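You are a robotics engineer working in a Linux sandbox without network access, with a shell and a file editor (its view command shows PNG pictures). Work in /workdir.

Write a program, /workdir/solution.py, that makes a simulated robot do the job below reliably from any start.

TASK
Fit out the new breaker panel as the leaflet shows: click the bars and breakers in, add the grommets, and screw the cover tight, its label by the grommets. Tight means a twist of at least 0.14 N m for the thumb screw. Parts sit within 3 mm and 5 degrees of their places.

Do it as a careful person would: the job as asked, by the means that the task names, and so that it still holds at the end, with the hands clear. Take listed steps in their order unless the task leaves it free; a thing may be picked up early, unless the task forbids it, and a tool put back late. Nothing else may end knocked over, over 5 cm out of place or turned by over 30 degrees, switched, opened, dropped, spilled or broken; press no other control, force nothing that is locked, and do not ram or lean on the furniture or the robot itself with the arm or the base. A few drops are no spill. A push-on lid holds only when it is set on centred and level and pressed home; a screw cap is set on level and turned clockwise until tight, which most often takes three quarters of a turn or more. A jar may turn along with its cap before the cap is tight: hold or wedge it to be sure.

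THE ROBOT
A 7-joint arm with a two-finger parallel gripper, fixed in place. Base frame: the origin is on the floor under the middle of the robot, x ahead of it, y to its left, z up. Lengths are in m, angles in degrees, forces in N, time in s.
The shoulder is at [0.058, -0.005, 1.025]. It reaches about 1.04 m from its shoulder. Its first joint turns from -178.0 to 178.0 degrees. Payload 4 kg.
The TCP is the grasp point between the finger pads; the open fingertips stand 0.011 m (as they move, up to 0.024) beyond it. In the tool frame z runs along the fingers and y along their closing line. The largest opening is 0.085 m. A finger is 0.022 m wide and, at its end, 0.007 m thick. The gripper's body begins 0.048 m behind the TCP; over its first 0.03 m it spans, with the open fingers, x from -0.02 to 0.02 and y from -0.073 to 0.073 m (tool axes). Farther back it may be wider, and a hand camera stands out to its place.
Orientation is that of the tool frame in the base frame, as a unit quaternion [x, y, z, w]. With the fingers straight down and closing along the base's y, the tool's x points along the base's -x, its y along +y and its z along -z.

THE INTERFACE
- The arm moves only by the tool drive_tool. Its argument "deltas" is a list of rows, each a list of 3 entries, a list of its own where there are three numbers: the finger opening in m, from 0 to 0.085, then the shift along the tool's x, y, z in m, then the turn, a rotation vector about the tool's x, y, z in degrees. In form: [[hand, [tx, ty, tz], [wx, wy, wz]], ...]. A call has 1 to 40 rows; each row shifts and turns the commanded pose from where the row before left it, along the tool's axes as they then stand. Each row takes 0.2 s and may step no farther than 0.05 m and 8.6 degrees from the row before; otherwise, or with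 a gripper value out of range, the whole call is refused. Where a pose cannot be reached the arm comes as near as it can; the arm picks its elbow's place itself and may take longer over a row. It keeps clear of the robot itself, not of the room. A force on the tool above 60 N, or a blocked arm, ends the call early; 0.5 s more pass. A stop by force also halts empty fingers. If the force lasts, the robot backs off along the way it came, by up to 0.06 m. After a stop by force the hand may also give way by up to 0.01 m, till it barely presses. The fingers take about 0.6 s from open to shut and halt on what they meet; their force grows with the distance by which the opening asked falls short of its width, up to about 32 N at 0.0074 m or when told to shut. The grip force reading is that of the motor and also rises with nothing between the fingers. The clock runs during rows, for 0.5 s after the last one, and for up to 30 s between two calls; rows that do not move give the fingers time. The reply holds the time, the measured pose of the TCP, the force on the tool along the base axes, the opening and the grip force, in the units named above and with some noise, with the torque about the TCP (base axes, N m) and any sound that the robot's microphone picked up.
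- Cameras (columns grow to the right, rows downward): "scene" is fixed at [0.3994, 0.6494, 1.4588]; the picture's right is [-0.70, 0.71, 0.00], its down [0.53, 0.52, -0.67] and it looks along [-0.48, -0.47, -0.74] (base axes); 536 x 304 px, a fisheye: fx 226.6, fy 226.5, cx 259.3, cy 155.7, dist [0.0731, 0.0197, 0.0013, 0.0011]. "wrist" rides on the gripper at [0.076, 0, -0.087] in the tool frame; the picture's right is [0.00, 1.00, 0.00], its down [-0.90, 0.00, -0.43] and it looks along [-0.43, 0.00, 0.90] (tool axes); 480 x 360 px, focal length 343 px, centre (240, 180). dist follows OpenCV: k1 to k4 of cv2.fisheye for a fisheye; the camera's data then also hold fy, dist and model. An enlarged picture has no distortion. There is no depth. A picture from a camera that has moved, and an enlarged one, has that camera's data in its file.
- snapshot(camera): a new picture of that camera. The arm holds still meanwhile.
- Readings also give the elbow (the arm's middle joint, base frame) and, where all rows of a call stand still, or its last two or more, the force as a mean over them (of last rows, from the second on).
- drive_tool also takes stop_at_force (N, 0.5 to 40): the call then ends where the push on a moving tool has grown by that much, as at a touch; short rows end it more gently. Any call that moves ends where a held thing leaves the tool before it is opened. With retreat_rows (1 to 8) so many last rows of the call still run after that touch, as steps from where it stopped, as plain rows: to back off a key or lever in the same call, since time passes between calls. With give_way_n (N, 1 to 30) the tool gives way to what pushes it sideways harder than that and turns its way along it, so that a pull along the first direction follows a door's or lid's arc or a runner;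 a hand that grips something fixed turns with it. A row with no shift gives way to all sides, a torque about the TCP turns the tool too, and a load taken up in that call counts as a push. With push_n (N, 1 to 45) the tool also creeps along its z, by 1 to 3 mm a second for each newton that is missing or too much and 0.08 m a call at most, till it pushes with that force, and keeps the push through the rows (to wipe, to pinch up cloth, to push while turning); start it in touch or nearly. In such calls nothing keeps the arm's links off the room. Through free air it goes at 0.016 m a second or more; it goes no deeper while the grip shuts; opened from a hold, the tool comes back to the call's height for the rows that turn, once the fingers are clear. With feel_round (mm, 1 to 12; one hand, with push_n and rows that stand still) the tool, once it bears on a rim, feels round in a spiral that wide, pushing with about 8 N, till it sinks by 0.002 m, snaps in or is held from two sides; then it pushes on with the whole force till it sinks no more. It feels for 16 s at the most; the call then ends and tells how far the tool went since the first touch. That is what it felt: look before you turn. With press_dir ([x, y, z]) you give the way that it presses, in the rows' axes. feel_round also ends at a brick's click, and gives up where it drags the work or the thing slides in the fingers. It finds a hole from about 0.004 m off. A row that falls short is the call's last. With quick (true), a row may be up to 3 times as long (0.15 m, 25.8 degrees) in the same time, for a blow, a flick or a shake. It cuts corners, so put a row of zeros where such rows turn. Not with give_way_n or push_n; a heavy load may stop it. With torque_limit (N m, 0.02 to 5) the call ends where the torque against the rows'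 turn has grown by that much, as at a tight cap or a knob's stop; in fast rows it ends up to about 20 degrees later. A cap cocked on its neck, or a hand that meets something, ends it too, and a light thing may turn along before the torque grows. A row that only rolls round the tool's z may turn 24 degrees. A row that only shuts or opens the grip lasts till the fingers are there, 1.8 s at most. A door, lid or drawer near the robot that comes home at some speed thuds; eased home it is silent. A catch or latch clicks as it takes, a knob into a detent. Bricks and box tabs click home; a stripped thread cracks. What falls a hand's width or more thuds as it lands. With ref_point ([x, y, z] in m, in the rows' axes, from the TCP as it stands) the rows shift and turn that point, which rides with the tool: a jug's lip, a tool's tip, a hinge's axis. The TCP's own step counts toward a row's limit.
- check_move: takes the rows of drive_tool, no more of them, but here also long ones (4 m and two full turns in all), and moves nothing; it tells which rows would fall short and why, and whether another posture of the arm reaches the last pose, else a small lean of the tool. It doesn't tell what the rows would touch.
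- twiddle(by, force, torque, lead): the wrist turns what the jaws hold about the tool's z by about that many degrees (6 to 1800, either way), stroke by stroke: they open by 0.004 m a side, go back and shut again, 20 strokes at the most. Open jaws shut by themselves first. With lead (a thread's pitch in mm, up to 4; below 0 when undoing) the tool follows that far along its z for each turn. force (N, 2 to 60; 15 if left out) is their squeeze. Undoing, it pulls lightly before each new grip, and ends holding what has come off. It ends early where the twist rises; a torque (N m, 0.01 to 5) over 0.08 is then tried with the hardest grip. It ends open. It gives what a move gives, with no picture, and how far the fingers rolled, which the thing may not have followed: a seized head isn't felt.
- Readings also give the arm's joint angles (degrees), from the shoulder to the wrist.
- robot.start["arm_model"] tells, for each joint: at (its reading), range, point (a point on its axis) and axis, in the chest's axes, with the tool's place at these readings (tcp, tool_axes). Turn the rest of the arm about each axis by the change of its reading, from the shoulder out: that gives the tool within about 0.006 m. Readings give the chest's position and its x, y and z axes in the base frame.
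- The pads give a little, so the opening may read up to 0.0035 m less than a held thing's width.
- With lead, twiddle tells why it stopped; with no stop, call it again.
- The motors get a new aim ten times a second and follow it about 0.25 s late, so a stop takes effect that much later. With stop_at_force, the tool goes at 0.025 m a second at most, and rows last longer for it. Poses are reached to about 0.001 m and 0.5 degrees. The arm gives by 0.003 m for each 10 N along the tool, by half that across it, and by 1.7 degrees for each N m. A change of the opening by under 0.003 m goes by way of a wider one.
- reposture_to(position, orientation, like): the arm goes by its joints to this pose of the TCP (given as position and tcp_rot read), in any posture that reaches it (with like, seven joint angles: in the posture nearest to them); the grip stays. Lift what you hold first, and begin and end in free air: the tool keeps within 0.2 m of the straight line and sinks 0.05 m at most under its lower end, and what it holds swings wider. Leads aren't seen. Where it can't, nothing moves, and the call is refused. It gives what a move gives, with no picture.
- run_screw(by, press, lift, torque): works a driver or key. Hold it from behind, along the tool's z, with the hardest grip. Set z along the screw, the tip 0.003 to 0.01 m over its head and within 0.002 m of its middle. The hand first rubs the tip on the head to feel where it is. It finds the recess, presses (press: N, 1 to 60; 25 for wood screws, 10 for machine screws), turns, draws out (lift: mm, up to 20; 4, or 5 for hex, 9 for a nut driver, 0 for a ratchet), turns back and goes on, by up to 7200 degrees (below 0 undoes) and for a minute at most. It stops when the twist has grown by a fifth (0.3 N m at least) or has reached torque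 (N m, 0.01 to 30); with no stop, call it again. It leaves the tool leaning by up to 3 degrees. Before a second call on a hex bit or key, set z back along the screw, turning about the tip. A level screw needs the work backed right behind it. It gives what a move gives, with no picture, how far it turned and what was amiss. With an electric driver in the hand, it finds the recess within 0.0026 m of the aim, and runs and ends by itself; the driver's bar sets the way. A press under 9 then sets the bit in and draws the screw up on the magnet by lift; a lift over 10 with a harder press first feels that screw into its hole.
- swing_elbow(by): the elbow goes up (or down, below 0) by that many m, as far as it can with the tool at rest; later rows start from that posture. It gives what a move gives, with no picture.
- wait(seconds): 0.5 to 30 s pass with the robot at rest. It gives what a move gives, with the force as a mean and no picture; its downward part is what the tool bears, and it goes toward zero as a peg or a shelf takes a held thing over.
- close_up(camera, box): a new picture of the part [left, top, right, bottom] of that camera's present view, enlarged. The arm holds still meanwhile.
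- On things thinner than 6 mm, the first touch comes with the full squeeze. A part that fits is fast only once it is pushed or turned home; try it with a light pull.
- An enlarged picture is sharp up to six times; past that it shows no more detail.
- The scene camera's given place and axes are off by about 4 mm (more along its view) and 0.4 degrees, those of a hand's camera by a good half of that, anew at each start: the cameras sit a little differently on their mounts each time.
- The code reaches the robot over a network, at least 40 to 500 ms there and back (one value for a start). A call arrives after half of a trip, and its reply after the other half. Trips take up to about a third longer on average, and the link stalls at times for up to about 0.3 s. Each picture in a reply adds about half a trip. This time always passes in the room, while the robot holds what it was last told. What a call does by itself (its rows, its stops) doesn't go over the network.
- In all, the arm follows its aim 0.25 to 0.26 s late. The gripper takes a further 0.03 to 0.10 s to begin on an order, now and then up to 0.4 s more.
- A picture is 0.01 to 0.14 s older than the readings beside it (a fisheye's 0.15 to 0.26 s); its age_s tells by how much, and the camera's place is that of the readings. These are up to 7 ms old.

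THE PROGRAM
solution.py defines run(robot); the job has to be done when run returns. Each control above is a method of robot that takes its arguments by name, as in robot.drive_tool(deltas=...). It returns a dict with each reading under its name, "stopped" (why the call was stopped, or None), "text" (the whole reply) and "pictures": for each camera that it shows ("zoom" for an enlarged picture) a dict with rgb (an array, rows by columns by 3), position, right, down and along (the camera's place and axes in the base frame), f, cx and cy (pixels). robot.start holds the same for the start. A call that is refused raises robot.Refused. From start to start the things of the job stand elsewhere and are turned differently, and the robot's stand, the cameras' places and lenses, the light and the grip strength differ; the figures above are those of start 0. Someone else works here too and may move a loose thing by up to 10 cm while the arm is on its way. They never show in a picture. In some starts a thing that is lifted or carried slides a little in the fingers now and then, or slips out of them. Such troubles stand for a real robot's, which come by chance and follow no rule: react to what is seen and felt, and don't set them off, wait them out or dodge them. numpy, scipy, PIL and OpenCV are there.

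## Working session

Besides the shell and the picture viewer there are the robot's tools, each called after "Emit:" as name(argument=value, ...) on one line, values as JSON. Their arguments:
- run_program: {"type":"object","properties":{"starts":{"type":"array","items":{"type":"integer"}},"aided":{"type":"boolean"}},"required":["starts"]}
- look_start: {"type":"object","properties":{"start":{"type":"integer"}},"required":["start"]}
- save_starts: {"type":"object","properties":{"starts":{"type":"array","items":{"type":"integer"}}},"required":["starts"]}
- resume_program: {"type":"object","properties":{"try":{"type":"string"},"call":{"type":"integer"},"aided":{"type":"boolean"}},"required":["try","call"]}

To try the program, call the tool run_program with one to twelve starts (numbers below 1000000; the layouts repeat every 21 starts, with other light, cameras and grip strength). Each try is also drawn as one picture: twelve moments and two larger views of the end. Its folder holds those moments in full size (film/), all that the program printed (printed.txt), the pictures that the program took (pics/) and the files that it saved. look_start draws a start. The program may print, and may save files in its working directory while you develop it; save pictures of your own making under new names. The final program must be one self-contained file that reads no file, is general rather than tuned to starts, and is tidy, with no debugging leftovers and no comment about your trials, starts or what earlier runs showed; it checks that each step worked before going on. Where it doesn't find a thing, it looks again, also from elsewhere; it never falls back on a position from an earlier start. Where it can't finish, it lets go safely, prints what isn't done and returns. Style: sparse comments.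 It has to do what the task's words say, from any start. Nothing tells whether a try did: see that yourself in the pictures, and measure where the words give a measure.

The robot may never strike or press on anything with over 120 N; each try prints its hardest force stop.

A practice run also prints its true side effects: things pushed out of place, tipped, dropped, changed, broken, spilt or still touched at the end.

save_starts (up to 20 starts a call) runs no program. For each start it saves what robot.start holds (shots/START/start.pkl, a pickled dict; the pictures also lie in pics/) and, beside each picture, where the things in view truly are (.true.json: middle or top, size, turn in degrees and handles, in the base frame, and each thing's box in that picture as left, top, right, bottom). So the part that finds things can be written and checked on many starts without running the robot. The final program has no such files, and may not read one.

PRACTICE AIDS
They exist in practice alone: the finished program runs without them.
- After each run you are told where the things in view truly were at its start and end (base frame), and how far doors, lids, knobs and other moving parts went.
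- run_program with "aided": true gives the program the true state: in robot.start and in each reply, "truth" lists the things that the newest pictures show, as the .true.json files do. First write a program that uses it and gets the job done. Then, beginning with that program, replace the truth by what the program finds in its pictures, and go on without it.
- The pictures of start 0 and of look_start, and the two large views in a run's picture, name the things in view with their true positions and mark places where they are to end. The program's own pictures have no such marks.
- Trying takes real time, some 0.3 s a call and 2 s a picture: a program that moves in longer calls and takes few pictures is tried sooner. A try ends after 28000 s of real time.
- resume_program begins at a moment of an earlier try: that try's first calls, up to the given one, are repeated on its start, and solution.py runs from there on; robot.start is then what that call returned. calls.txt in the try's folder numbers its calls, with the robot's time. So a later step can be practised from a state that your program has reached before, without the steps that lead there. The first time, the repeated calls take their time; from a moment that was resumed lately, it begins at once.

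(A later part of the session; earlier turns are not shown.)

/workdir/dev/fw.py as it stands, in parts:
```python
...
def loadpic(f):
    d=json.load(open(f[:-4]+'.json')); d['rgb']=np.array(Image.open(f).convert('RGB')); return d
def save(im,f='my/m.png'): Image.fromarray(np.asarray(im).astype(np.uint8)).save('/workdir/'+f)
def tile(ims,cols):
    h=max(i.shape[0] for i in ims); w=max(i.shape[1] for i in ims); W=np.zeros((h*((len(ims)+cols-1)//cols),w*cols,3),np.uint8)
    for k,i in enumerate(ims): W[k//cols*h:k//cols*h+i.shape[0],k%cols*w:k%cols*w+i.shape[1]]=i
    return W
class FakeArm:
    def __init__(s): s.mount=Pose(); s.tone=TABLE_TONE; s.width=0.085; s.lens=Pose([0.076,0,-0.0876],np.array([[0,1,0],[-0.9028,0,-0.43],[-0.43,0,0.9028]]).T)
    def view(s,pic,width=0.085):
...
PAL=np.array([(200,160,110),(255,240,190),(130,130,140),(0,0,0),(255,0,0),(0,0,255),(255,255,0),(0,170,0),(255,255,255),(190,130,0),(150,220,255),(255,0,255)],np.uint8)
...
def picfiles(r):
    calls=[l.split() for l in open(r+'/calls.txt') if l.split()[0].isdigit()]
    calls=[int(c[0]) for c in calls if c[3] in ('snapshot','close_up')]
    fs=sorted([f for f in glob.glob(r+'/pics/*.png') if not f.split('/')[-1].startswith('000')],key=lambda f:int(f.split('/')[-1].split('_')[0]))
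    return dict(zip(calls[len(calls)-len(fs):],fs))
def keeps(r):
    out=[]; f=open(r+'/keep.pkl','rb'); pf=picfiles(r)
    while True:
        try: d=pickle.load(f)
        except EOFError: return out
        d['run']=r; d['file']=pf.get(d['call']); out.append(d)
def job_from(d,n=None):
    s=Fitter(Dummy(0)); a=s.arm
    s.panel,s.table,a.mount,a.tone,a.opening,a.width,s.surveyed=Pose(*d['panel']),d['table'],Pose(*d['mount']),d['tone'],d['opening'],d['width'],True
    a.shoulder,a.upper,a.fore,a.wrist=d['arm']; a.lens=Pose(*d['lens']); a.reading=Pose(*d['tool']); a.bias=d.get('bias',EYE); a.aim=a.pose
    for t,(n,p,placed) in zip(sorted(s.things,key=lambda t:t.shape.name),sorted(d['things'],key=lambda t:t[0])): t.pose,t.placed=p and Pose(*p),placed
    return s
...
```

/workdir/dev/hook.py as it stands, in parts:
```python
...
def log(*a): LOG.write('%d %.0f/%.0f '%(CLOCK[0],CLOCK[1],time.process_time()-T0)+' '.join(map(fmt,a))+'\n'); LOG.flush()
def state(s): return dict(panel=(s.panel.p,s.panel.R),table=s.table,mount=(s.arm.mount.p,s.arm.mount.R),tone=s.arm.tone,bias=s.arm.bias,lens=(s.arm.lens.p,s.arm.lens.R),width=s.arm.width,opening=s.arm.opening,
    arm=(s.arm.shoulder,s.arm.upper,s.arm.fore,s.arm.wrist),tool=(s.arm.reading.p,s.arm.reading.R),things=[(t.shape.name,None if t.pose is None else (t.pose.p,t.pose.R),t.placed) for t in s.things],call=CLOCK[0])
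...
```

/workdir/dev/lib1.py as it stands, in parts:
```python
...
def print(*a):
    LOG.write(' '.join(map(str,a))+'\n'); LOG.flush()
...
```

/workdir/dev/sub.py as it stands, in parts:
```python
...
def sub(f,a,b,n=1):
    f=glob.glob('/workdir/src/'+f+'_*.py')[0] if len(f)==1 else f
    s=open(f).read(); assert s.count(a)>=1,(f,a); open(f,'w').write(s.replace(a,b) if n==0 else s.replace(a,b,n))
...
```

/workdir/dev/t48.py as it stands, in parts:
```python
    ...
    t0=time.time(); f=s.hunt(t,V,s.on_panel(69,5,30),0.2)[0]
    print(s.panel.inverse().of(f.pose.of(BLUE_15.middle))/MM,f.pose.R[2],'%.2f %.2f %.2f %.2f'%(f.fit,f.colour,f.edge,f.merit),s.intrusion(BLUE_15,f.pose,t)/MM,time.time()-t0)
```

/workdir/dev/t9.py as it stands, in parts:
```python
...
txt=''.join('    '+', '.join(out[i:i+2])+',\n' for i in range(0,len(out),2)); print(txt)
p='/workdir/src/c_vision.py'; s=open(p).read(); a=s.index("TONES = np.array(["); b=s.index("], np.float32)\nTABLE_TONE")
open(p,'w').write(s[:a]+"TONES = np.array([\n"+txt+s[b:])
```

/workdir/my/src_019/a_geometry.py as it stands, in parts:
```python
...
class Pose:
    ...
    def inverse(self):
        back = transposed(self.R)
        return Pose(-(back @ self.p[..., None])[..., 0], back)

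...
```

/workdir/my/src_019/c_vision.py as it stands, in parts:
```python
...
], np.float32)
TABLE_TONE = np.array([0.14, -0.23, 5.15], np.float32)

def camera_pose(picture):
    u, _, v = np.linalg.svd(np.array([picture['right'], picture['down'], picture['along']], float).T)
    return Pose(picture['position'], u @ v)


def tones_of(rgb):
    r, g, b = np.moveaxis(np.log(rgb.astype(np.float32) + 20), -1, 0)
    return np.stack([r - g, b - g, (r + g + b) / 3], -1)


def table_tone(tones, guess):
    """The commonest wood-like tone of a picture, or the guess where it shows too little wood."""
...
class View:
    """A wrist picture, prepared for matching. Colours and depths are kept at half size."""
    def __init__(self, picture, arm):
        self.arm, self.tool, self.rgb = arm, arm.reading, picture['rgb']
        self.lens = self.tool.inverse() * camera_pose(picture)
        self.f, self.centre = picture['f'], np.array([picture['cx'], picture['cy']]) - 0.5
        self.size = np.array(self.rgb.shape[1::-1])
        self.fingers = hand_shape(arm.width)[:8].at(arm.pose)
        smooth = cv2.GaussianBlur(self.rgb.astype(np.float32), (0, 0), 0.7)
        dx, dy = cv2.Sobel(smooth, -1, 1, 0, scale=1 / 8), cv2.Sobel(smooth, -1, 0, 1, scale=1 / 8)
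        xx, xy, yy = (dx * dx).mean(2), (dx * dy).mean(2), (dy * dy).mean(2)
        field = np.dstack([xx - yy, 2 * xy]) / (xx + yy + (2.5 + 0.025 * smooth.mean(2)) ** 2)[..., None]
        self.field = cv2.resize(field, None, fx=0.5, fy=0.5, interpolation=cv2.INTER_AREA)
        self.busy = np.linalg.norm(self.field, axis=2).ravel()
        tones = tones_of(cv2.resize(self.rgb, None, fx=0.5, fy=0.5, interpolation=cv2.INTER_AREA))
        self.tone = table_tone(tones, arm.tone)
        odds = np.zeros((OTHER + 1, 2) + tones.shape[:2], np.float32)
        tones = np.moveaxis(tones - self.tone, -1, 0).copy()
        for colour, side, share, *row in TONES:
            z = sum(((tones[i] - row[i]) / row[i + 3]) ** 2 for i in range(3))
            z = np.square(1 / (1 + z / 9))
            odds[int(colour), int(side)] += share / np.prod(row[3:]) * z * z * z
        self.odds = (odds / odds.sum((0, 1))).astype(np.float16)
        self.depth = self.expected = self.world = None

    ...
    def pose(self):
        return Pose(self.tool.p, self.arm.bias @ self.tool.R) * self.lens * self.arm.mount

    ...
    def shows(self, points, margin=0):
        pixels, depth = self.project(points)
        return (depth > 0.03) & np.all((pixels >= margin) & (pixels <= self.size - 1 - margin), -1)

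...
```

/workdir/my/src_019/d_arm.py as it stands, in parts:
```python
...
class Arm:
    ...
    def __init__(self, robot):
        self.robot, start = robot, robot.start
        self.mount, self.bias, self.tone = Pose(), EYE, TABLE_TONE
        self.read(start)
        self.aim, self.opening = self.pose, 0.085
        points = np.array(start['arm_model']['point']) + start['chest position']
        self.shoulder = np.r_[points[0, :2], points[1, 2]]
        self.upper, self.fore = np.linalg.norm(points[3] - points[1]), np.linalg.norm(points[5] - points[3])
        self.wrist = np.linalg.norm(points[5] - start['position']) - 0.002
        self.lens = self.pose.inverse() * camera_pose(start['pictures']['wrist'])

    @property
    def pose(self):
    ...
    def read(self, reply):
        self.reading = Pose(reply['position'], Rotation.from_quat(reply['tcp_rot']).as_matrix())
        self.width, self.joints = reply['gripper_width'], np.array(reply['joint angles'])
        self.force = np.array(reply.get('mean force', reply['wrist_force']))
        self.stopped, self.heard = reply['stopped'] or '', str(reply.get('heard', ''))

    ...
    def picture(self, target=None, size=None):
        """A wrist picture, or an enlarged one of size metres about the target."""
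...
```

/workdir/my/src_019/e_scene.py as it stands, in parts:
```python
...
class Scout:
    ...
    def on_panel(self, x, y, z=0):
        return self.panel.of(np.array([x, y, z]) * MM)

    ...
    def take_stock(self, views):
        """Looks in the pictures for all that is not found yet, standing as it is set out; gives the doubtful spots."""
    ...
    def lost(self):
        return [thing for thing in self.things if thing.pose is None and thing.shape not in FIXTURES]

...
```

View /workdir/runs/019_start108/film.png

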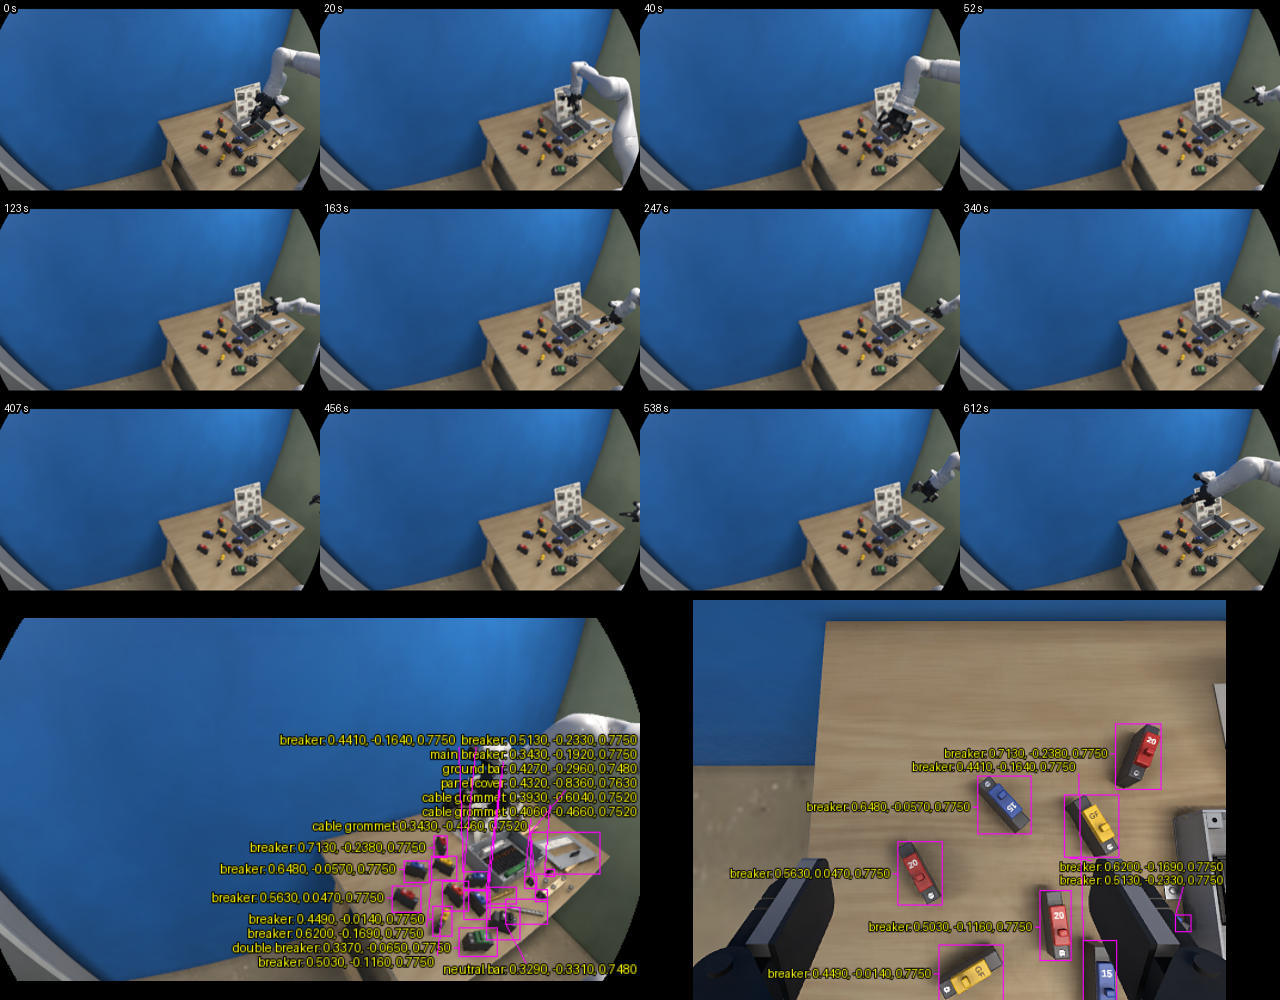

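```bash
cd /workdir/dev; cat > t54.py <<'E'
exec(open('/workdir/dev/fw.py').read())
r='/workdir/runs/019_start108'; pf=picfiles(r); print(sorted(pf))
d=keeps(r)[-1]; s=job_from(d)
def view(c):
    pic=loadpic(pf[c]); s.arm.reading=camera_pose(pic)*s.arm.lens.inverse(); return View(pic,s.arm)
cs=[c for c in sorted(pf) if 20<c<54 or 100<c<112]
ims=[]
for c in cs:
    v=view(c); 
    if v.shows(s.on_panel(386,-107,20),30):
        lab=v.odds.astype(np.float32).sum(1).argmax(0)
        print(c,v.tone,s.arm.tone)
        ims+=[v.rgb,cv2.resize(PAL[lab],None,fx=2,fy=2,interpolation=0)]
save(tile(ims[:12],4))
E
OMP_NUM_THREADS=1 python3 t54.py
```

```text
[4, 6, 8, 10, 12, 14, 16, 18, 20, 22, 24, 26, 28, 30, 32, 34, 36, 38, 40, 42, 44, 46, 48, 50, 52, 54, 56, 58, 60, 62, 64, 66, 68, 70, 72, 74, 76, 78, 80, 82, 85, 87, 89, 91, 93, 95, 97, 99, 101, 103, 105, 107, 109, 111, 113, 115, 117, 119, 121, 123, 125, 127, 129, 131, 133, 135, 137, 139, 141, 143, 145, 147, 149, 151, 153, 155, 157, 159, 161, 163]
22 [ 0.14 -0.23  5.15] [ 0.14 -0.23  5.15]
24 [ 0.14 -0.23  5.15] [ 0.14 -0.23  5.15]
26 [ 0.14 -0.23  5.15] [ 0.14 -0.23  5.15]
40 [ 0.14 -0.23  5.15] [ 0.14 -0.23  5.15]
42 [ 0.14 -0.23  5.15] [ 0.14 -0.23  5.15]
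44 [ 0.14 -0.23  5.15] [ 0.14 -0.23  5.15]
46 [ 0.14 -0.23  5.15] [ 0.14 -0.23  5.15]
50 [ 0.14 -0.23  5.15] [ 0.14 -0.23  5.15]
52 [ 0.14 -0.23  5.15] [ 0.14 -0.23  5.15]
103 [ 0.14 -0.23  5.15] [ 0.14 -0.23  5.15]
105 [ 0.14 -0.23  5.15] [ 0.14 -0.23  5.15]
107 [ 0.14 -0.23  5.15] [ 0.14 -0.23  5.15]
109 [ 0.14 -0.23  5.15] [ 0.14 -0.23  5.15]
111 [ 0.14 -0.23  5.15] [ 0.14 -0.23  5.15]
```

View /workdir/my/m.png

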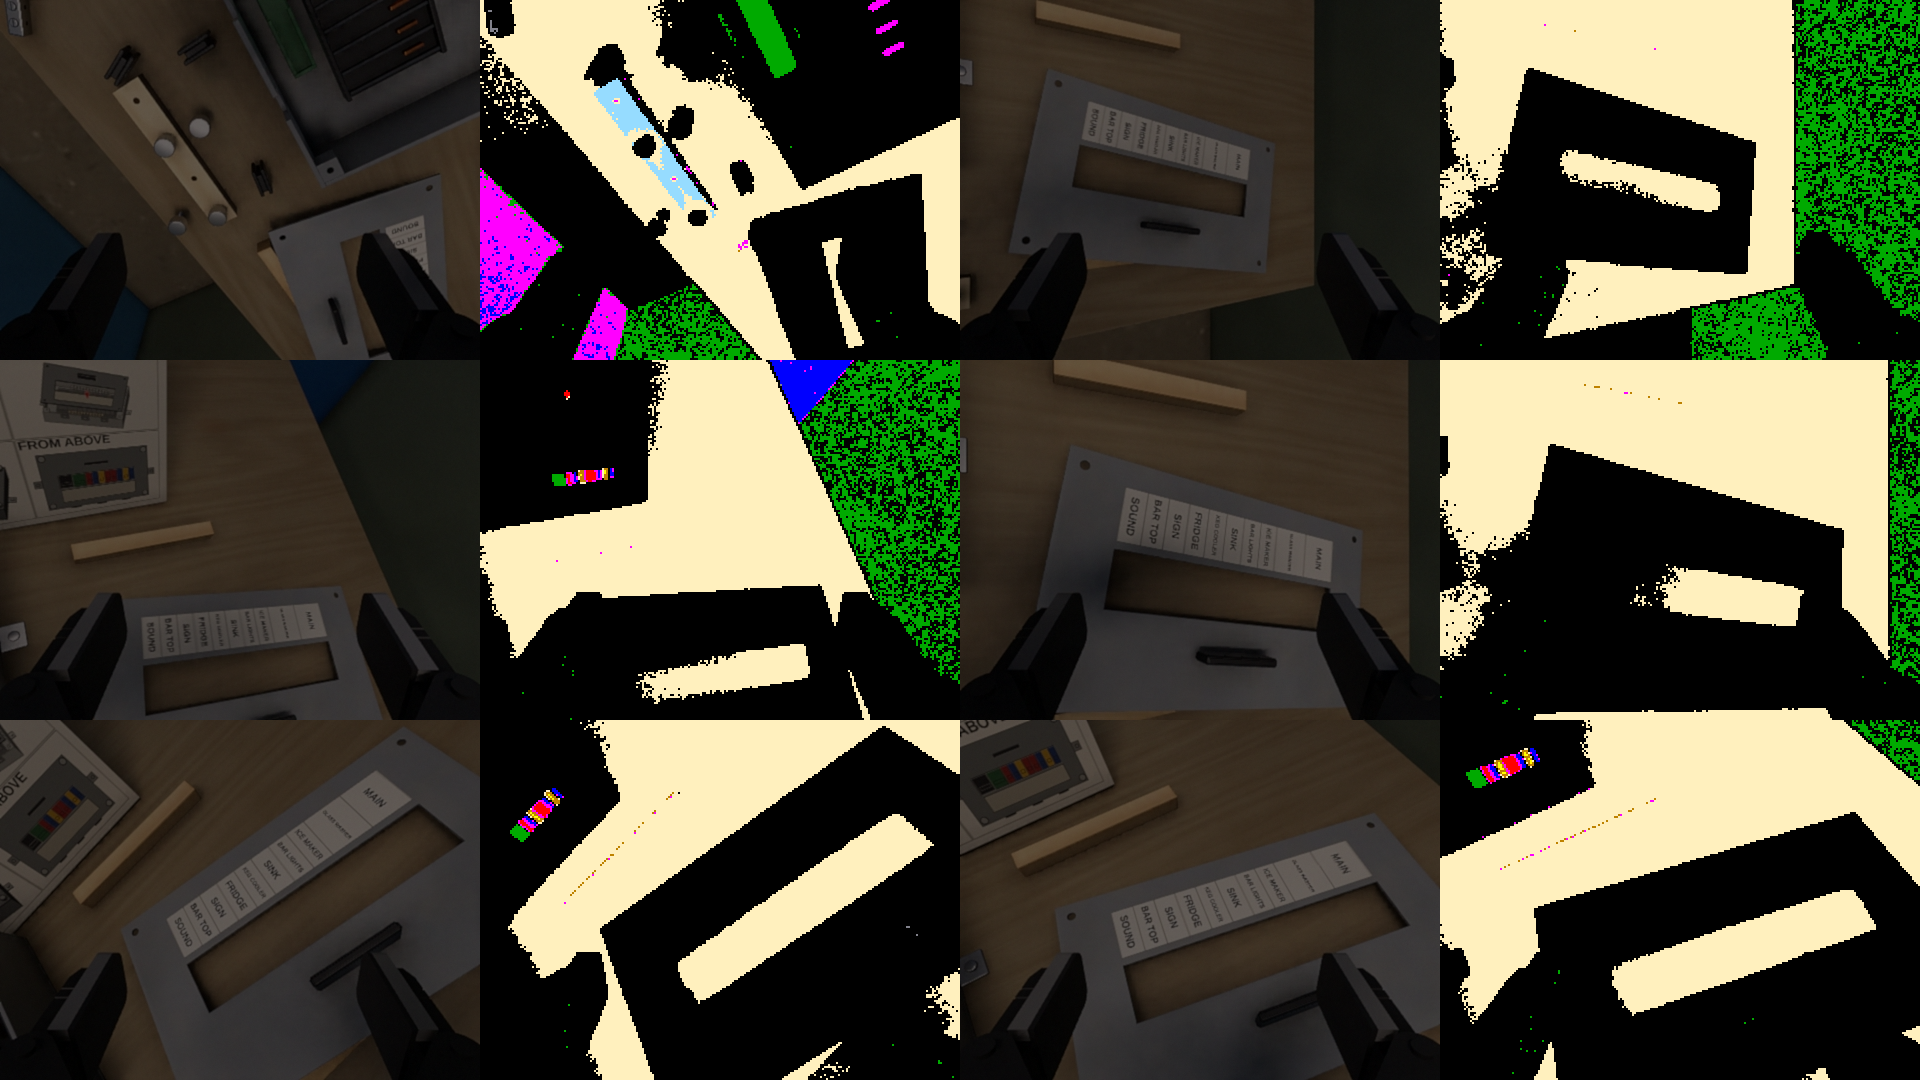

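Emit:
save_starts(starts=[5000,5001,5002,5003,5004,5005,5006,5007,5008,5009,5010,5011,5012,5013,5014,5015,5016,5017,5018,5019])

```text
shots/5000: start.pkl, pics/000_scene.true.json, pics/000_wrist.true.json
shots/5001: start.pkl, pics/000_scene.true.json, pics/000_wrist.true.json
shots/5002: start.pkl, pics/000_scene.true.json, pics/000_wrist.true.json
shots/5003: start.pkl, pics/000_scene.true.json, pics/000_wrist.true.json
shots/5004: start.pkl, pics/000_scene.true.json, pics/000_wrist.true.json
shots/5005: start.pkl, pics/000_scene.true.json, pics/000_wrist.true.json
shots/5006: start.pkl, pics/000_scene.true.json, pics/000_wrist.true.json
shots/5007: start.pkl, pics/000_scene.true.json, pics/000_wrist.true.json
shots/5008: start.pkl, pics/000_scene.true.json, pics/000_wrist.true.json
shots/5009: start.pkl, pics/000_scene.true.json, pics/000_wrist.true.json
shots/5010: start.pkl, pics/000_scene.true.json, pics/000_wrist.true.json
shots/5011: start.pkl, pics/000_scene.true.json, pics/000_wrist.true.json
shots/5012: start.pkl, pics/000_scene.true.json, pics/000_wrist.true.json
shots/5013: start.pkl, pics/000_scene.true.json, pics/000_wrist.true.json
shots/5014: start.pkl, pics/000_scene.true.json, pics/000_wrist.true.json
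shots/5015: start.pkl, pics/000_scene.true.json, pics/000_wrist.true.json
shots/5016: start.pkl, pics/000_scene.true.json, pics/000_wrist.true.json
shots/5017: start.pkl, pics/000_scene.true.json, pics/000_wrist.true.json
shots/5018: start.pkl, pics/000_scene.true.json, pics/000_wrist.true.json
shots/5019: start.pkl, pics/000_scene.true.json, pics/000_wrist.true.json
```

```bash
cd /workdir; ls shots | tr '\n' ' '; ls shots/5000 shots/5000/pics; df -h . | tail -1
```

```text
0 1 10 11 12 13 14 15 16 17 18 19 2 3 4 5 5000 5001 5002 5003 5004 5005 5006 5007 5008 5009 5010 5011 5012 5013 5014 5015 5016 5017 5018 5019 6 7 8 9 shots/5000:
pics
start.pkl

shots/5000/pics:
000_scene.json
000_scene.png
000_scene.true.json
000_wrist.json
000_wrist.png
000_wrist.true.json
/dev/vda        252G  2.7G   79G   4% /
```

Emit:
save_starts(starts=[5020,5021,5022,5023,5024,5025,5026,5027,5028,5029,5030,5031,5032,5033,5034,5035,5036,5037,5038,5039])

```text
shots/5020: start.pkl, pics/000_scene.true.json, pics/000_wrist.true.json
shots/5021: start.pkl, pics/000_scene.true.json, pics/000_wrist.true.json
shots/5022: start.pkl, pics/000_scene.true.json, pics/000_wrist.true.json
shots/5023: start.pkl, pics/000_scene.true.json, pics/000_wrist.true.json
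shots/5024: start.pkl, pics/000_scene.true.json, pics/000_wrist.true.json
shots/5025: start.pkl, pics/000_scene.true.json, pics/000_wrist.true.json
shots/5026: start.pkl, pics/000_scene.true.json, pics/000_wrist.true.json
shots/5027: start.pkl, pics/000_scene.true.json, pics/000_wrist.true.json
shots/5028: start.pkl, pics/000_scene.true.json, pics/000_wrist.true.json
shots/5029: start.pkl, pics/000_scene.true.json, pics/000_wrist.true.json
shots/5030: start.pkl, pics/000_scene.true.json, pics/000_wrist.true.json
shots/5031: start.pkl, pics/000_scene.true.json, pics/000_wrist.true.json
shots/5032: start.pkl, pics/000_scene.true.json, pics/000_wrist.true.json
shots/5033: start.pkl, pics/000_scene.true.json, pics/000_wrist.true.json
shots/5034: start.pkl, pics/000_scene.true.json, pics/000_wrist.true.json
shots/5035: start.pkl, pics/000_scene.true.json, pics/000_wrist.true.json
shots/5036: start.pkl, pics/000_scene.true.json, pics/000_wrist.true.json
shots/5037: start.pkl, pics/000_scene.true.json, pics/000_wrist.true.json
shots/5038: start.pkl, pics/000_scene.true.json, pics/000_wrist.true.json
shots/5039: start.pkl, pics/000_scene.true.json, pics/000_wrist.true.json
```

Emit:
save_starts(starts=[5040,5041,5042,5043,5044,5045,5046,5047,5048,5049,5050,5051,5052,5053,5054,5055,5056,5057,5058,5059])

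```text
shots/5040: start.pkl, pics/000_scene.true.json, pics/000_wrist.true.json
shots/5041: start.pkl, pics/000_scene.true.json, pics/000_wrist.true.json
shots/5042: start.pkl, pics/000_scene.true.json, pics/000_wrist.true.json
shots/5043: start.pkl, pics/000_scene.true.json, pics/000_wrist.true.json
shots/5044: start.pkl, pics/000_scene.true.json, pics/000_wrist.true.json
shots/5045: start.pkl, pics/000_scene.true.json, pics/000_wrist.true.json
shots/5046: start.pkl, pics/000_scene.true.json, pics/000_wrist.true.json
shots/5047: start.pkl, pics/000_scene.true.json, pics/000_wrist.true.json
shots/5048: start.pkl, pics/000_scene.true.json, pics/000_wrist.true.json
shots/5049: start.pkl, pics/000_scene.true.json, pics/000_wrist.true.json
shots/5050: start.pkl, pics/000_scene.true.json, pics/000_wrist.true.json
shots/5051: start.pkl, pics/000_scene.true.json, pics/000_wrist.true.json
shots/5052: start.pkl, pics/000_scene.true.json, pics/000_wrist.true.json
shots/5053: start.pkl, pics/000_scene.true.json, pics/000_wrist.true.json
shots/5054: start.pkl, pics/000_scene.true.json, pics/000_wrist.true.json
shots/5055: start.pkl, pics/000_scene.true.json, pics/000_wrist.true.json
shots/5056: start.pkl, pics/000_scene.true.json, pics/000_wrist.true.json
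shots/5057: start.pkl, pics/000_scene.true.json, pics/000_wrist.true.json
shots/5058: start.pkl, pics/000_scene.true.json, pics/000_wrist.true.json
shots/5059: start.pkl, pics/000_scene.true.json, pics/000_wrist.true.json
```

Emit:
save_starts(starts=[5060,5061,5062,5063,5064,5065,5066,5067,5068,5069,5070,5071,5072,5073,5074,5075,5076,5077,5078,5079])

```text
shots/5060: start.pkl, pics/000_scene.true.json, pics/000_wrist.true.json
shots/5061: start.pkl, pics/000_scene.true.json, pics/000_wrist.true.json
shots/5062: start.pkl, pics/000_scene.true.json, pics/000_wrist.true.json
shots/5063: start.pkl, pics/000_scene.true.json, pics/000_wrist.true.json
shots/5064: start.pkl, pics/000_scene.true.json, pics/000_wrist.true.json
shots/5065: start.pkl, pics/000_scene.true.json, pics/000_wrist.true.json
shots/5066: start.pkl, pics/000_scene.true.json, pics/000_wrist.true.json
shots/5067: start.pkl, pics/000_scene.true.json, pics/000_wrist.true.json
shots/5068: start.pkl, pics/000_scene.true.json, pics/000_wrist.true.json
shots/5069: start.pkl, pics/000_scene.true.json, pics/000_wrist.true.json
shots/5070: start.pkl, pics/000_scene.true.json, pics/000_wrist.true.json
shots/5071: start.pkl, pics/000_scene.true.json, pics/000_wrist.true.json
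shots/5072: start.pkl, pics/000_scene.true.json, pics/000_wrist.true.json
shots/5073: start.pkl, pics/000_scene.true.json, pics/000_wrist.true.json
shots/5074: start.pkl, pics/000_scene.true.json, pics/000_wrist.true.json
shots/5075: start.pkl, pics/000_scene.true.json, pics/000_wrist.true.json
shots/5076: start.pkl, pics/000_scene.true.json, pics/000_wrist.true.json
shots/5077: start.pkl, pics/000_scene.true.json, pics/000_wrist.true.json
shots/5078: start.pkl, pics/000_scene.true.json, pics/000_wrist.true.json
shots/5079: start.pkl, pics/000_scene.true.json, pics/000_wrist.true.json
```

```bash
cd /workdir/dev; cat > t55.py <<'E'
exec(open('/workdir/dev/fw.py').read())
fs=sorted(glob.glob('/workdir/shots/50*/pics/000_wrist.png'))+['/workdir/runs/019_start108/pics/000_wrist.png']
ims=[]
for f in fs:
    rgb=np.array(Image.open(f).convert('RGB')); t=table_tone(tones_of(rgb),TABLE_TONE)
    im=cv2.resize(rgb,(192,144),interpolation=cv2.INTER_AREA); cv2.putText(im,f.split('/')[3][-4:]+' %.2f %.2f %.2f'%tuple(t),(2,12),0,.38,(255,255,0)); ims.append(im)
save(tile(ims,9))
E
OMP_NUM_THREADS=1 python3 t55.py
```

```text
(no output)
```

View /workdir/my/m.png

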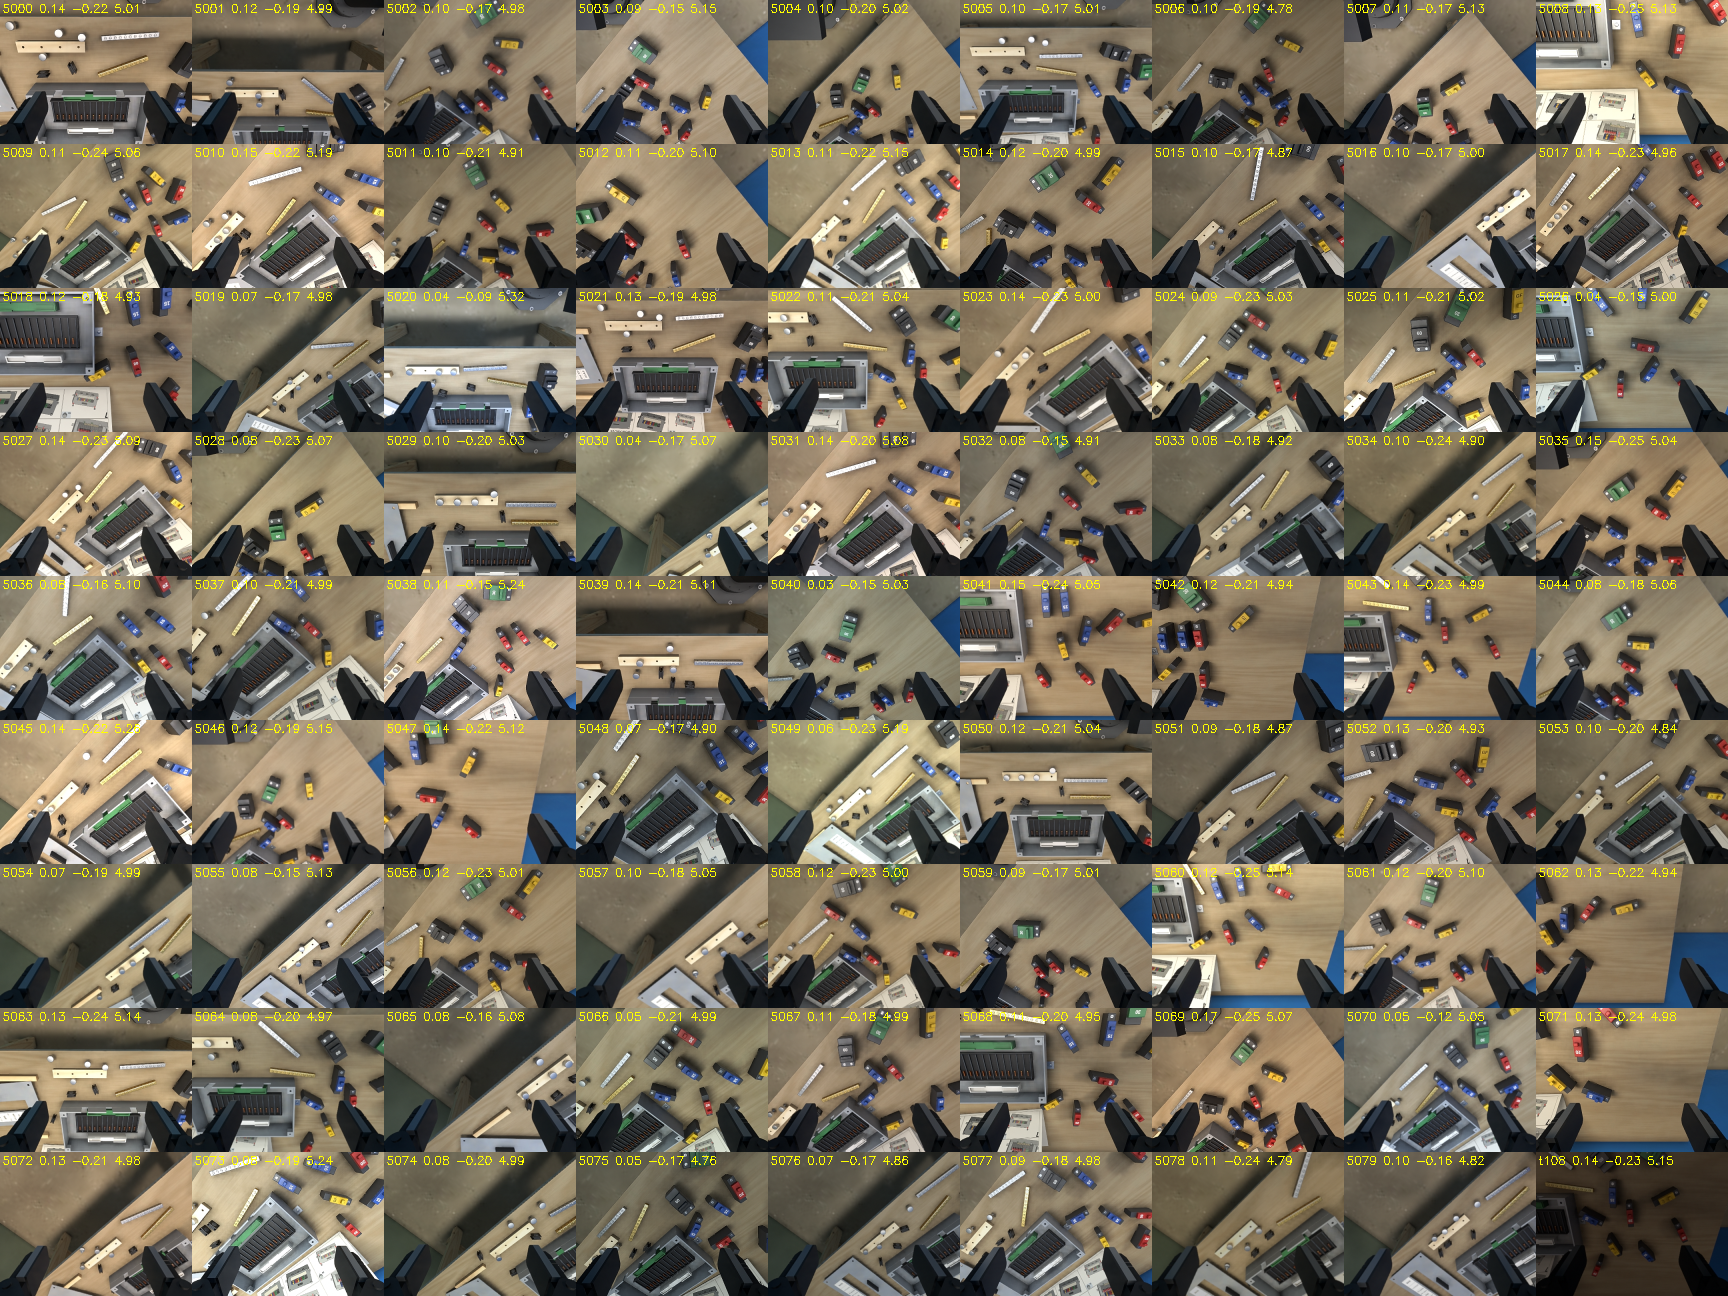

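Emit:
save_starts(starts=[108,129,150,87,66,45,110,111,113,115,118,120,121,123,125,126,127,128,130,131])

```text
shots/108: start.pkl, pics/000_scene.true.json, pics/000_wrist.true.json
shots/129: start.pkl, pics/000_scene.true.json, pics/000_wrist.true.json
shots/150: start.pkl, pics/000_scene.true.json, pics/000_wrist.true.json
shots/87: start.pkl, pics/000_scene.true.json, pics/000_wrist.true.json
shots/66: start.pkl, pics/000_scene.true.json, pics/000_wrist.true.json
shots/45: start.pkl, pics/000_scene.true.json, pics/000_wrist.true.json
shots/110: start.pkl, pics/000_scene.true.json, pics/000_wrist.true.json
shots/111: start.pkl, pics/000_scene.true.json, pics/000_wrist.true.json
shots/113: start.pkl, pics/000_scene.true.json, pics/000_wrist.true.json
shots/115: start.pkl, pics/000_scene.true.json, pics/000_wrist.true.json
shots/118: start.pkl, pics/000_scene.true.json, pics/000_wrist.true.json
shots/120: start.pkl, pics/000_scene.true.json, pics/000_wrist.true.json
shots/121: start.pkl, pics/000_scene.true.json, pics/000_wrist.true.json
shots/123: start.pkl, pics/000_scene.true.json, pics/000_wrist.true.json
shots/125: start.pkl, pics/000_scene.true.json, pics/000_wrist.true.json
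shots/126: start.pkl, pics/000_scene.true.json, pics/000_wrist.true.json
shots/127: start.pkl, pics/000_scene.true.json, pics/000_wrist.true.json
shots/128: start.pkl, pics/000_scene.true.json, pics/000_wrist.true.json
shots/130: start.pkl, pics/000_scene.true.json, pics/000_wrist.true.json
shots/131: start.pkl, pics/000_scene.true.json, pics/000_wrist.true.json
```

```bash
cd /workdir/dev; cat > t56.py <<'E'
import glob,numpy as np
from PIL import Image
out=[]
for f in glob.glob('/workdir/shots/*/pics/000_wrist.png')+glob.glob('/workdir/runs/01[5-9]*/pics/000_wrist.png'):
    a=np.array(Image.open(f).convert('RGB')); b=np.array(Image.open(f.replace('wrist','scene')).convert('RGB'))
    out.append((a.mean().round(),np.percentile(a.mean(2),75).round(),(a.min(2)>250).mean().round(2),b.mean().round(),f.split('/')[3]))
out.sort()
for o in out[:10]+out[-8:]: print(*o)
print(len(out))
E
python3 t56.py; cat ../runs/019_start108/pics/000_wrist.json; cat ../runs/019_start108/pics/010_wrist.json 2>/dev/null
```

```text
34.0 44.0 0.0 92.0 019_start108
34.0 44.0 0.0 92.0 108
74.0 107.0 0.0 107.0 018_start49
77.0 103.0 0.0 85.0 126
78.0 101.0 0.0 94.0 5075
78.0 105.0 0.0 107.0 5076
81.0 102.0 0.0 96.0 111
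82.0 104.0 0.0 106.0 5006
84.0 109.0 0.0 112.0 018_start21
84.0 109.0 0.0 128.0 5078
134.0 170.0 0.01 127.0 127
135.0 169.0 0.02 114.0 5010
137.0 176.0 0.02 127.0 5049
138.0 167.0 0.01 111.0 5008
140.0 174.0 0.01 108.0 5038
141.0 177.0 0.0 119.0 87
144.0 185.0 0.08 114.0 5073
147.0 185.0 0.03 103.0 5045
158
{"position": [0.3513, -0.1101, 1.1654], "right": [0.0024, 1.0, -0.0006], "down": [0.9023, -0.0019, 0.4311], "along": [0.4311, -0.0016, -0.9023], "f": 343.1, "cx": 240.0, "cy": 180.0, "age_s": 0.044}
```

```bash
cd /workdir/dev; cat sub.py; python3 - <<'E'
from sub import *
sub('c_vision',"self.arm, self.tool, self.rgb = arm, arm.reading, picture['rgb']","self.arm, self.tool, self.rgb = arm, arm.reading, cv2.convertScaleAbs(picture['rgb'], alpha=arm.gain)")
sub('d_arm',"""        self.lens = self.pose.inverse() * camera_pose(start['pictures']['wrist'])
""","""        self.lens = self.pose.inverse() * camera_pose(start['pictures']['wrist'])
        self.gain = max(1.0, 120 / max(np.percentile(start['pictures']['wrist']['rgb'].mean(2), 75), 10))
""")
E
sed -i 's/s.mount=Pose(); s.tone=TABLE_TONE;/s.mount=Pose(); s.gain=1; s.tone=TABLE_TONE;/; s/a.shoulder,a.upper,a.fore,a.wrist=d\[.arm.\];/a.gain=d.get("gain",1); &/' fw.py
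sed -i 's/tone=s.arm.tone,/tone=s.arm.tone,gain=s.arm.gain,/' hook.py
cat > t57.py <<'E'
exec(open('/workdir/dev/fw.py').read())
r='/workdir/runs/019_start108'; pf=picfiles(r)
d=keeps(r)[-1]; s=job_from(d); s.arm.gain=120/44; s.arm.width=0.085
for t in s.things: t.pose=None
def view(c):
    pic=loadpic(pf[c]); s.arm.reading=camera_pose(pic)*s.arm.lens.inverse(); return View(pic,s.arm)
vs=[view(c) for c in sorted(pf) if c<=14]; print([v.tone for v in vs]); s.arm.tone=np.median([v.tone for v in vs],0)
vs=[view(c) for c in sorted(pf) if c<=28]
L=log
def log(*a):
    if a[-1]: L(*a)
print(s.take_stock(vs), s.lost())
save(tile([x for v in vs[6:] for x in (v.rgb,cv2.resize(PAL[v.odds.astype(np.float32).sum(1).argmax(0)],None,fx=2,fy=2,interpolation=0))][:12],4))
E
OMP_NUM_THREADS=1 python3 t57.py
```

```text
import glob
def sub(f,a,b,n=1):
    f=glob.glob('/workdir/src/'+f+'_*.py')[0] if len(f)==1 else f
    s=open(f).read(); assert s.count(a)>=1,(f,a); open(f,'w').write(s.replace(a,b) if n==0 else s.replace(a,b,n))
def cut(f,a,b,new=''):
    f=glob.glob('/workdir/src/'+f+'_*.py')[0] if len(f)==1 else f
    s=open(f).read(); i=s.index(a); j=s.index(b,i+1) if b else len(s); open(f,'w').write(s[:i]+new+s[j:])
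[array([ 0.14, -0.23,  5.15], dtype=float32), array([ 0.14, -0.23,  5.15], dtype=float32), array([ 0.14, -0.23,  5.15], dtype=float32), array([ 0.14, -0.23,  5.15], dtype=float32), array([ 0.14, -0.23,  5.15], dtype=float32), array([ 0.14, -0.23,  5.15], dtype=float32)]
 stock red breaker [-212.1 173.2 -0.4] 0.716 0.685 0.409 1.17 2.62 -30 True
 stock blue breaker [-217.5 -27.2 -0.4] 0.73 0.497 0.424 1.17 2.93 -20.1 True
 stock blue breaker [-286.8 -98.8 -0.4] 0.74 0.592 0.441 0.952 2.24 -30 True
 stock blue breaker [-392.2 107.5 -0.4] 0.696 0.655 0.424 0.584 1.5 -30 True
 stock yellow breaker [-281.3 79.7 -0.4] 0.779 0.431 0.482 1.38 3.1 -30 True
 stock yellow breaker [-436.2 -90.9 -0.4] 0.784 0.319 0.509 0.569 1.35 -30 True
[] [<__main__.Thing object at 0x7f3de3051810>, <__main__.Thing object at 0x7f3df70949d0>, <__main__.Thing object at 0x7f3df7567410>, <__main__.Thing object at 0x7f3de366f680>, <__main__.Thing object at 0x7f3df6d744b0>, <__main__.Thing object at 0x7f3df6d74590>, <__main__.Thing object at 0x7f3de3065a50>, <__main__.Thing object at 0x7f3de0d44110>, <__main__.Thing object at 0x7f3de0d441d0>, <__main__.Thing object at 0x7f3de36c2fc0>, <__main__.Thing object at 0x7f3de36c3800>, <__main__.Thing object at 0x7f3df7193750>, <__main__.Thing object at 0x7f3de0d3a530>, <__main__.Thing object at 0x7f3de36eacc0>]Traceback (most recent call last):
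  File "<stdin>", line 2, in <module>
  File "/workdir/dev/sub.py", line 4, in sub
    s=open(f).read(); assert s.count(a)>=1,(f,a); open(f,'w').write(s.replace(a,b) if n==0 else s.replace(a,b,n))
      ~~~~^^^
FileNotFoundError: [Errno 2] No such file or directory: 'c_vision'
```

```bash
cd /workdir/dev; python3 - <<'E'
from sub import *
sub('c',"self.arm, self.tool, self.rgb = arm, arm.reading, picture['rgb']","self.arm, self.tool, self.rgb = arm, arm.reading, cv2.convertScaleAbs(picture['rgb'], alpha=arm.gain)")
sub('d',"""        self.lens = self.pose.inverse() * camera_pose(start['pictures']['wrist'])
""","""        self.lens = self.pose.inverse() * camera_pose(start['pictures']['wrist'])
        self.gain = max(1.0, 120 / max(np.percentile(start['pictures']['wrist']['rgb'].mean(2), 75), 10))
""")
sub('c',"[0.14, -0.23, 5.15]","[0.12, -0.21, 5.08]")
E
sed -i 's/print(s.take_stock(vs), s.lost())/print(s.take_stock(vs), [t.shape.name for t in s.lost()])/' t57.py; OMP_NUM_THREADS=1 python3 t57.py
```

```text
[array([ 0.19, -0.26,  4.92], dtype=float32), array([ 0.19, -0.25,  4.76], dtype=float32), array([ 0.19, -0.27,  4.92], dtype=float32), array([ 0.19, -0.27,  4.86], dtype=float32), array([ 0.19, -0.27,  4.95], dtype=float32), array([ 0.19, -0.27,  4.98], dtype=float32)]
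 stock leaflet [141.0 108.2 6.5] 0.902 0.48 0.808 0.687 1 -4.54 True
 stock cover [385.8 -108.5 11.2] 0.923 0.957 0.785 1.79 2.38 -30 True
 stock screw strip [95.2 -205.1 -0.4] 0.879 0.619 0.717 1.94 3.28 -30 True
 stock double breaker [-385.5 -203.9 -0.4] 0.813 0.685 0.635 0.365 0.703 -30 True
 stock red breaker [-212.1 173.2 -0.4] 0.756 0.639 0.531 1.25 2.62 -30 True
 stock red breaker [-334.5 -37.1 -0.4] 0.806 0.679 0.563 0.795 1.59 -30 True
 stock red breaker [-497.4 22.8 -0.4] 0.799 0.563 0.645 0.607 1.33 -30 True
 stock blue breaker [-217.6 -27.2 -0.4] 0.793 0.626 0.566 1.41 2.94 -20.2 True
 stock blue breaker [-286.8 -98.8 -0.4] 0.796 0.748 0.607 1.12 2.23 -27.2 True
 stock blue breaker [-392.2 107.4 -0.4] 0.767 0.656 0.568 0.69 1.5 -30 True
 stock yellow breaker [-281.3 79.7 -0.4] 0.806 0.599 0.596 1.54 3.08 -30 True
 stock yellow breaker [-436.2 -90.8 -0.4] 0.828 0.662 0.627 0.683 1.35 -30 True
 stock main breaker [-258.6 -196.8 -0.4] 0.773 0.652 0.597 0.472 1.02 -21.5 True
 stock ground bar [-154.6 -113.8 -0.4] 0.733 0.829 0.49 1.58 3.43 -11.9 True
 stock neutral bar [-118.8 -211.2 -0.4] 0.746 0.808 0.503 0.797 1.59 -30 True
 stock grommet [16.0 -133.7 -0.4] 0.858 0.52 0.522 2.49 4.66 -23.5 True
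 stock grommet [-3.6 -197.8 -0.4] 0.762 0.509 0.392 1.43 3.32 -2.27 True
 stock grommet [154.2 -146.3 -0.4] 0.777 0.298 0.42 1.33 3.18 -30 True
 stock thumb screw [72.3 -167.0 0.0] 0.728 0.659 0.32 1.06 1.48 -11.6 True
 stock thumb screw [165.0 -205.5 1.2] 0.778 0.66 0.429 0.646 0.706 -4.1 True
 stock thumb screw [73.1 -205.4 1.2] 0.814 0.69 0.433 0.556 0.609 -4.07 True
 stock cover rest [315.1 67.8 -0.4] 0.803 0.548 0.685 1.29 2.61 -30 True
 stock cover rest [315.9 -188.7 -0.4] 0.904 0.29 0.744 0.455 0.844 -1.02 True
[(<__main__.Shape object at 0x7fbffb2a1c70>, array([ 0.29, -0.61,  0.75]))] ['thumb screw']
```

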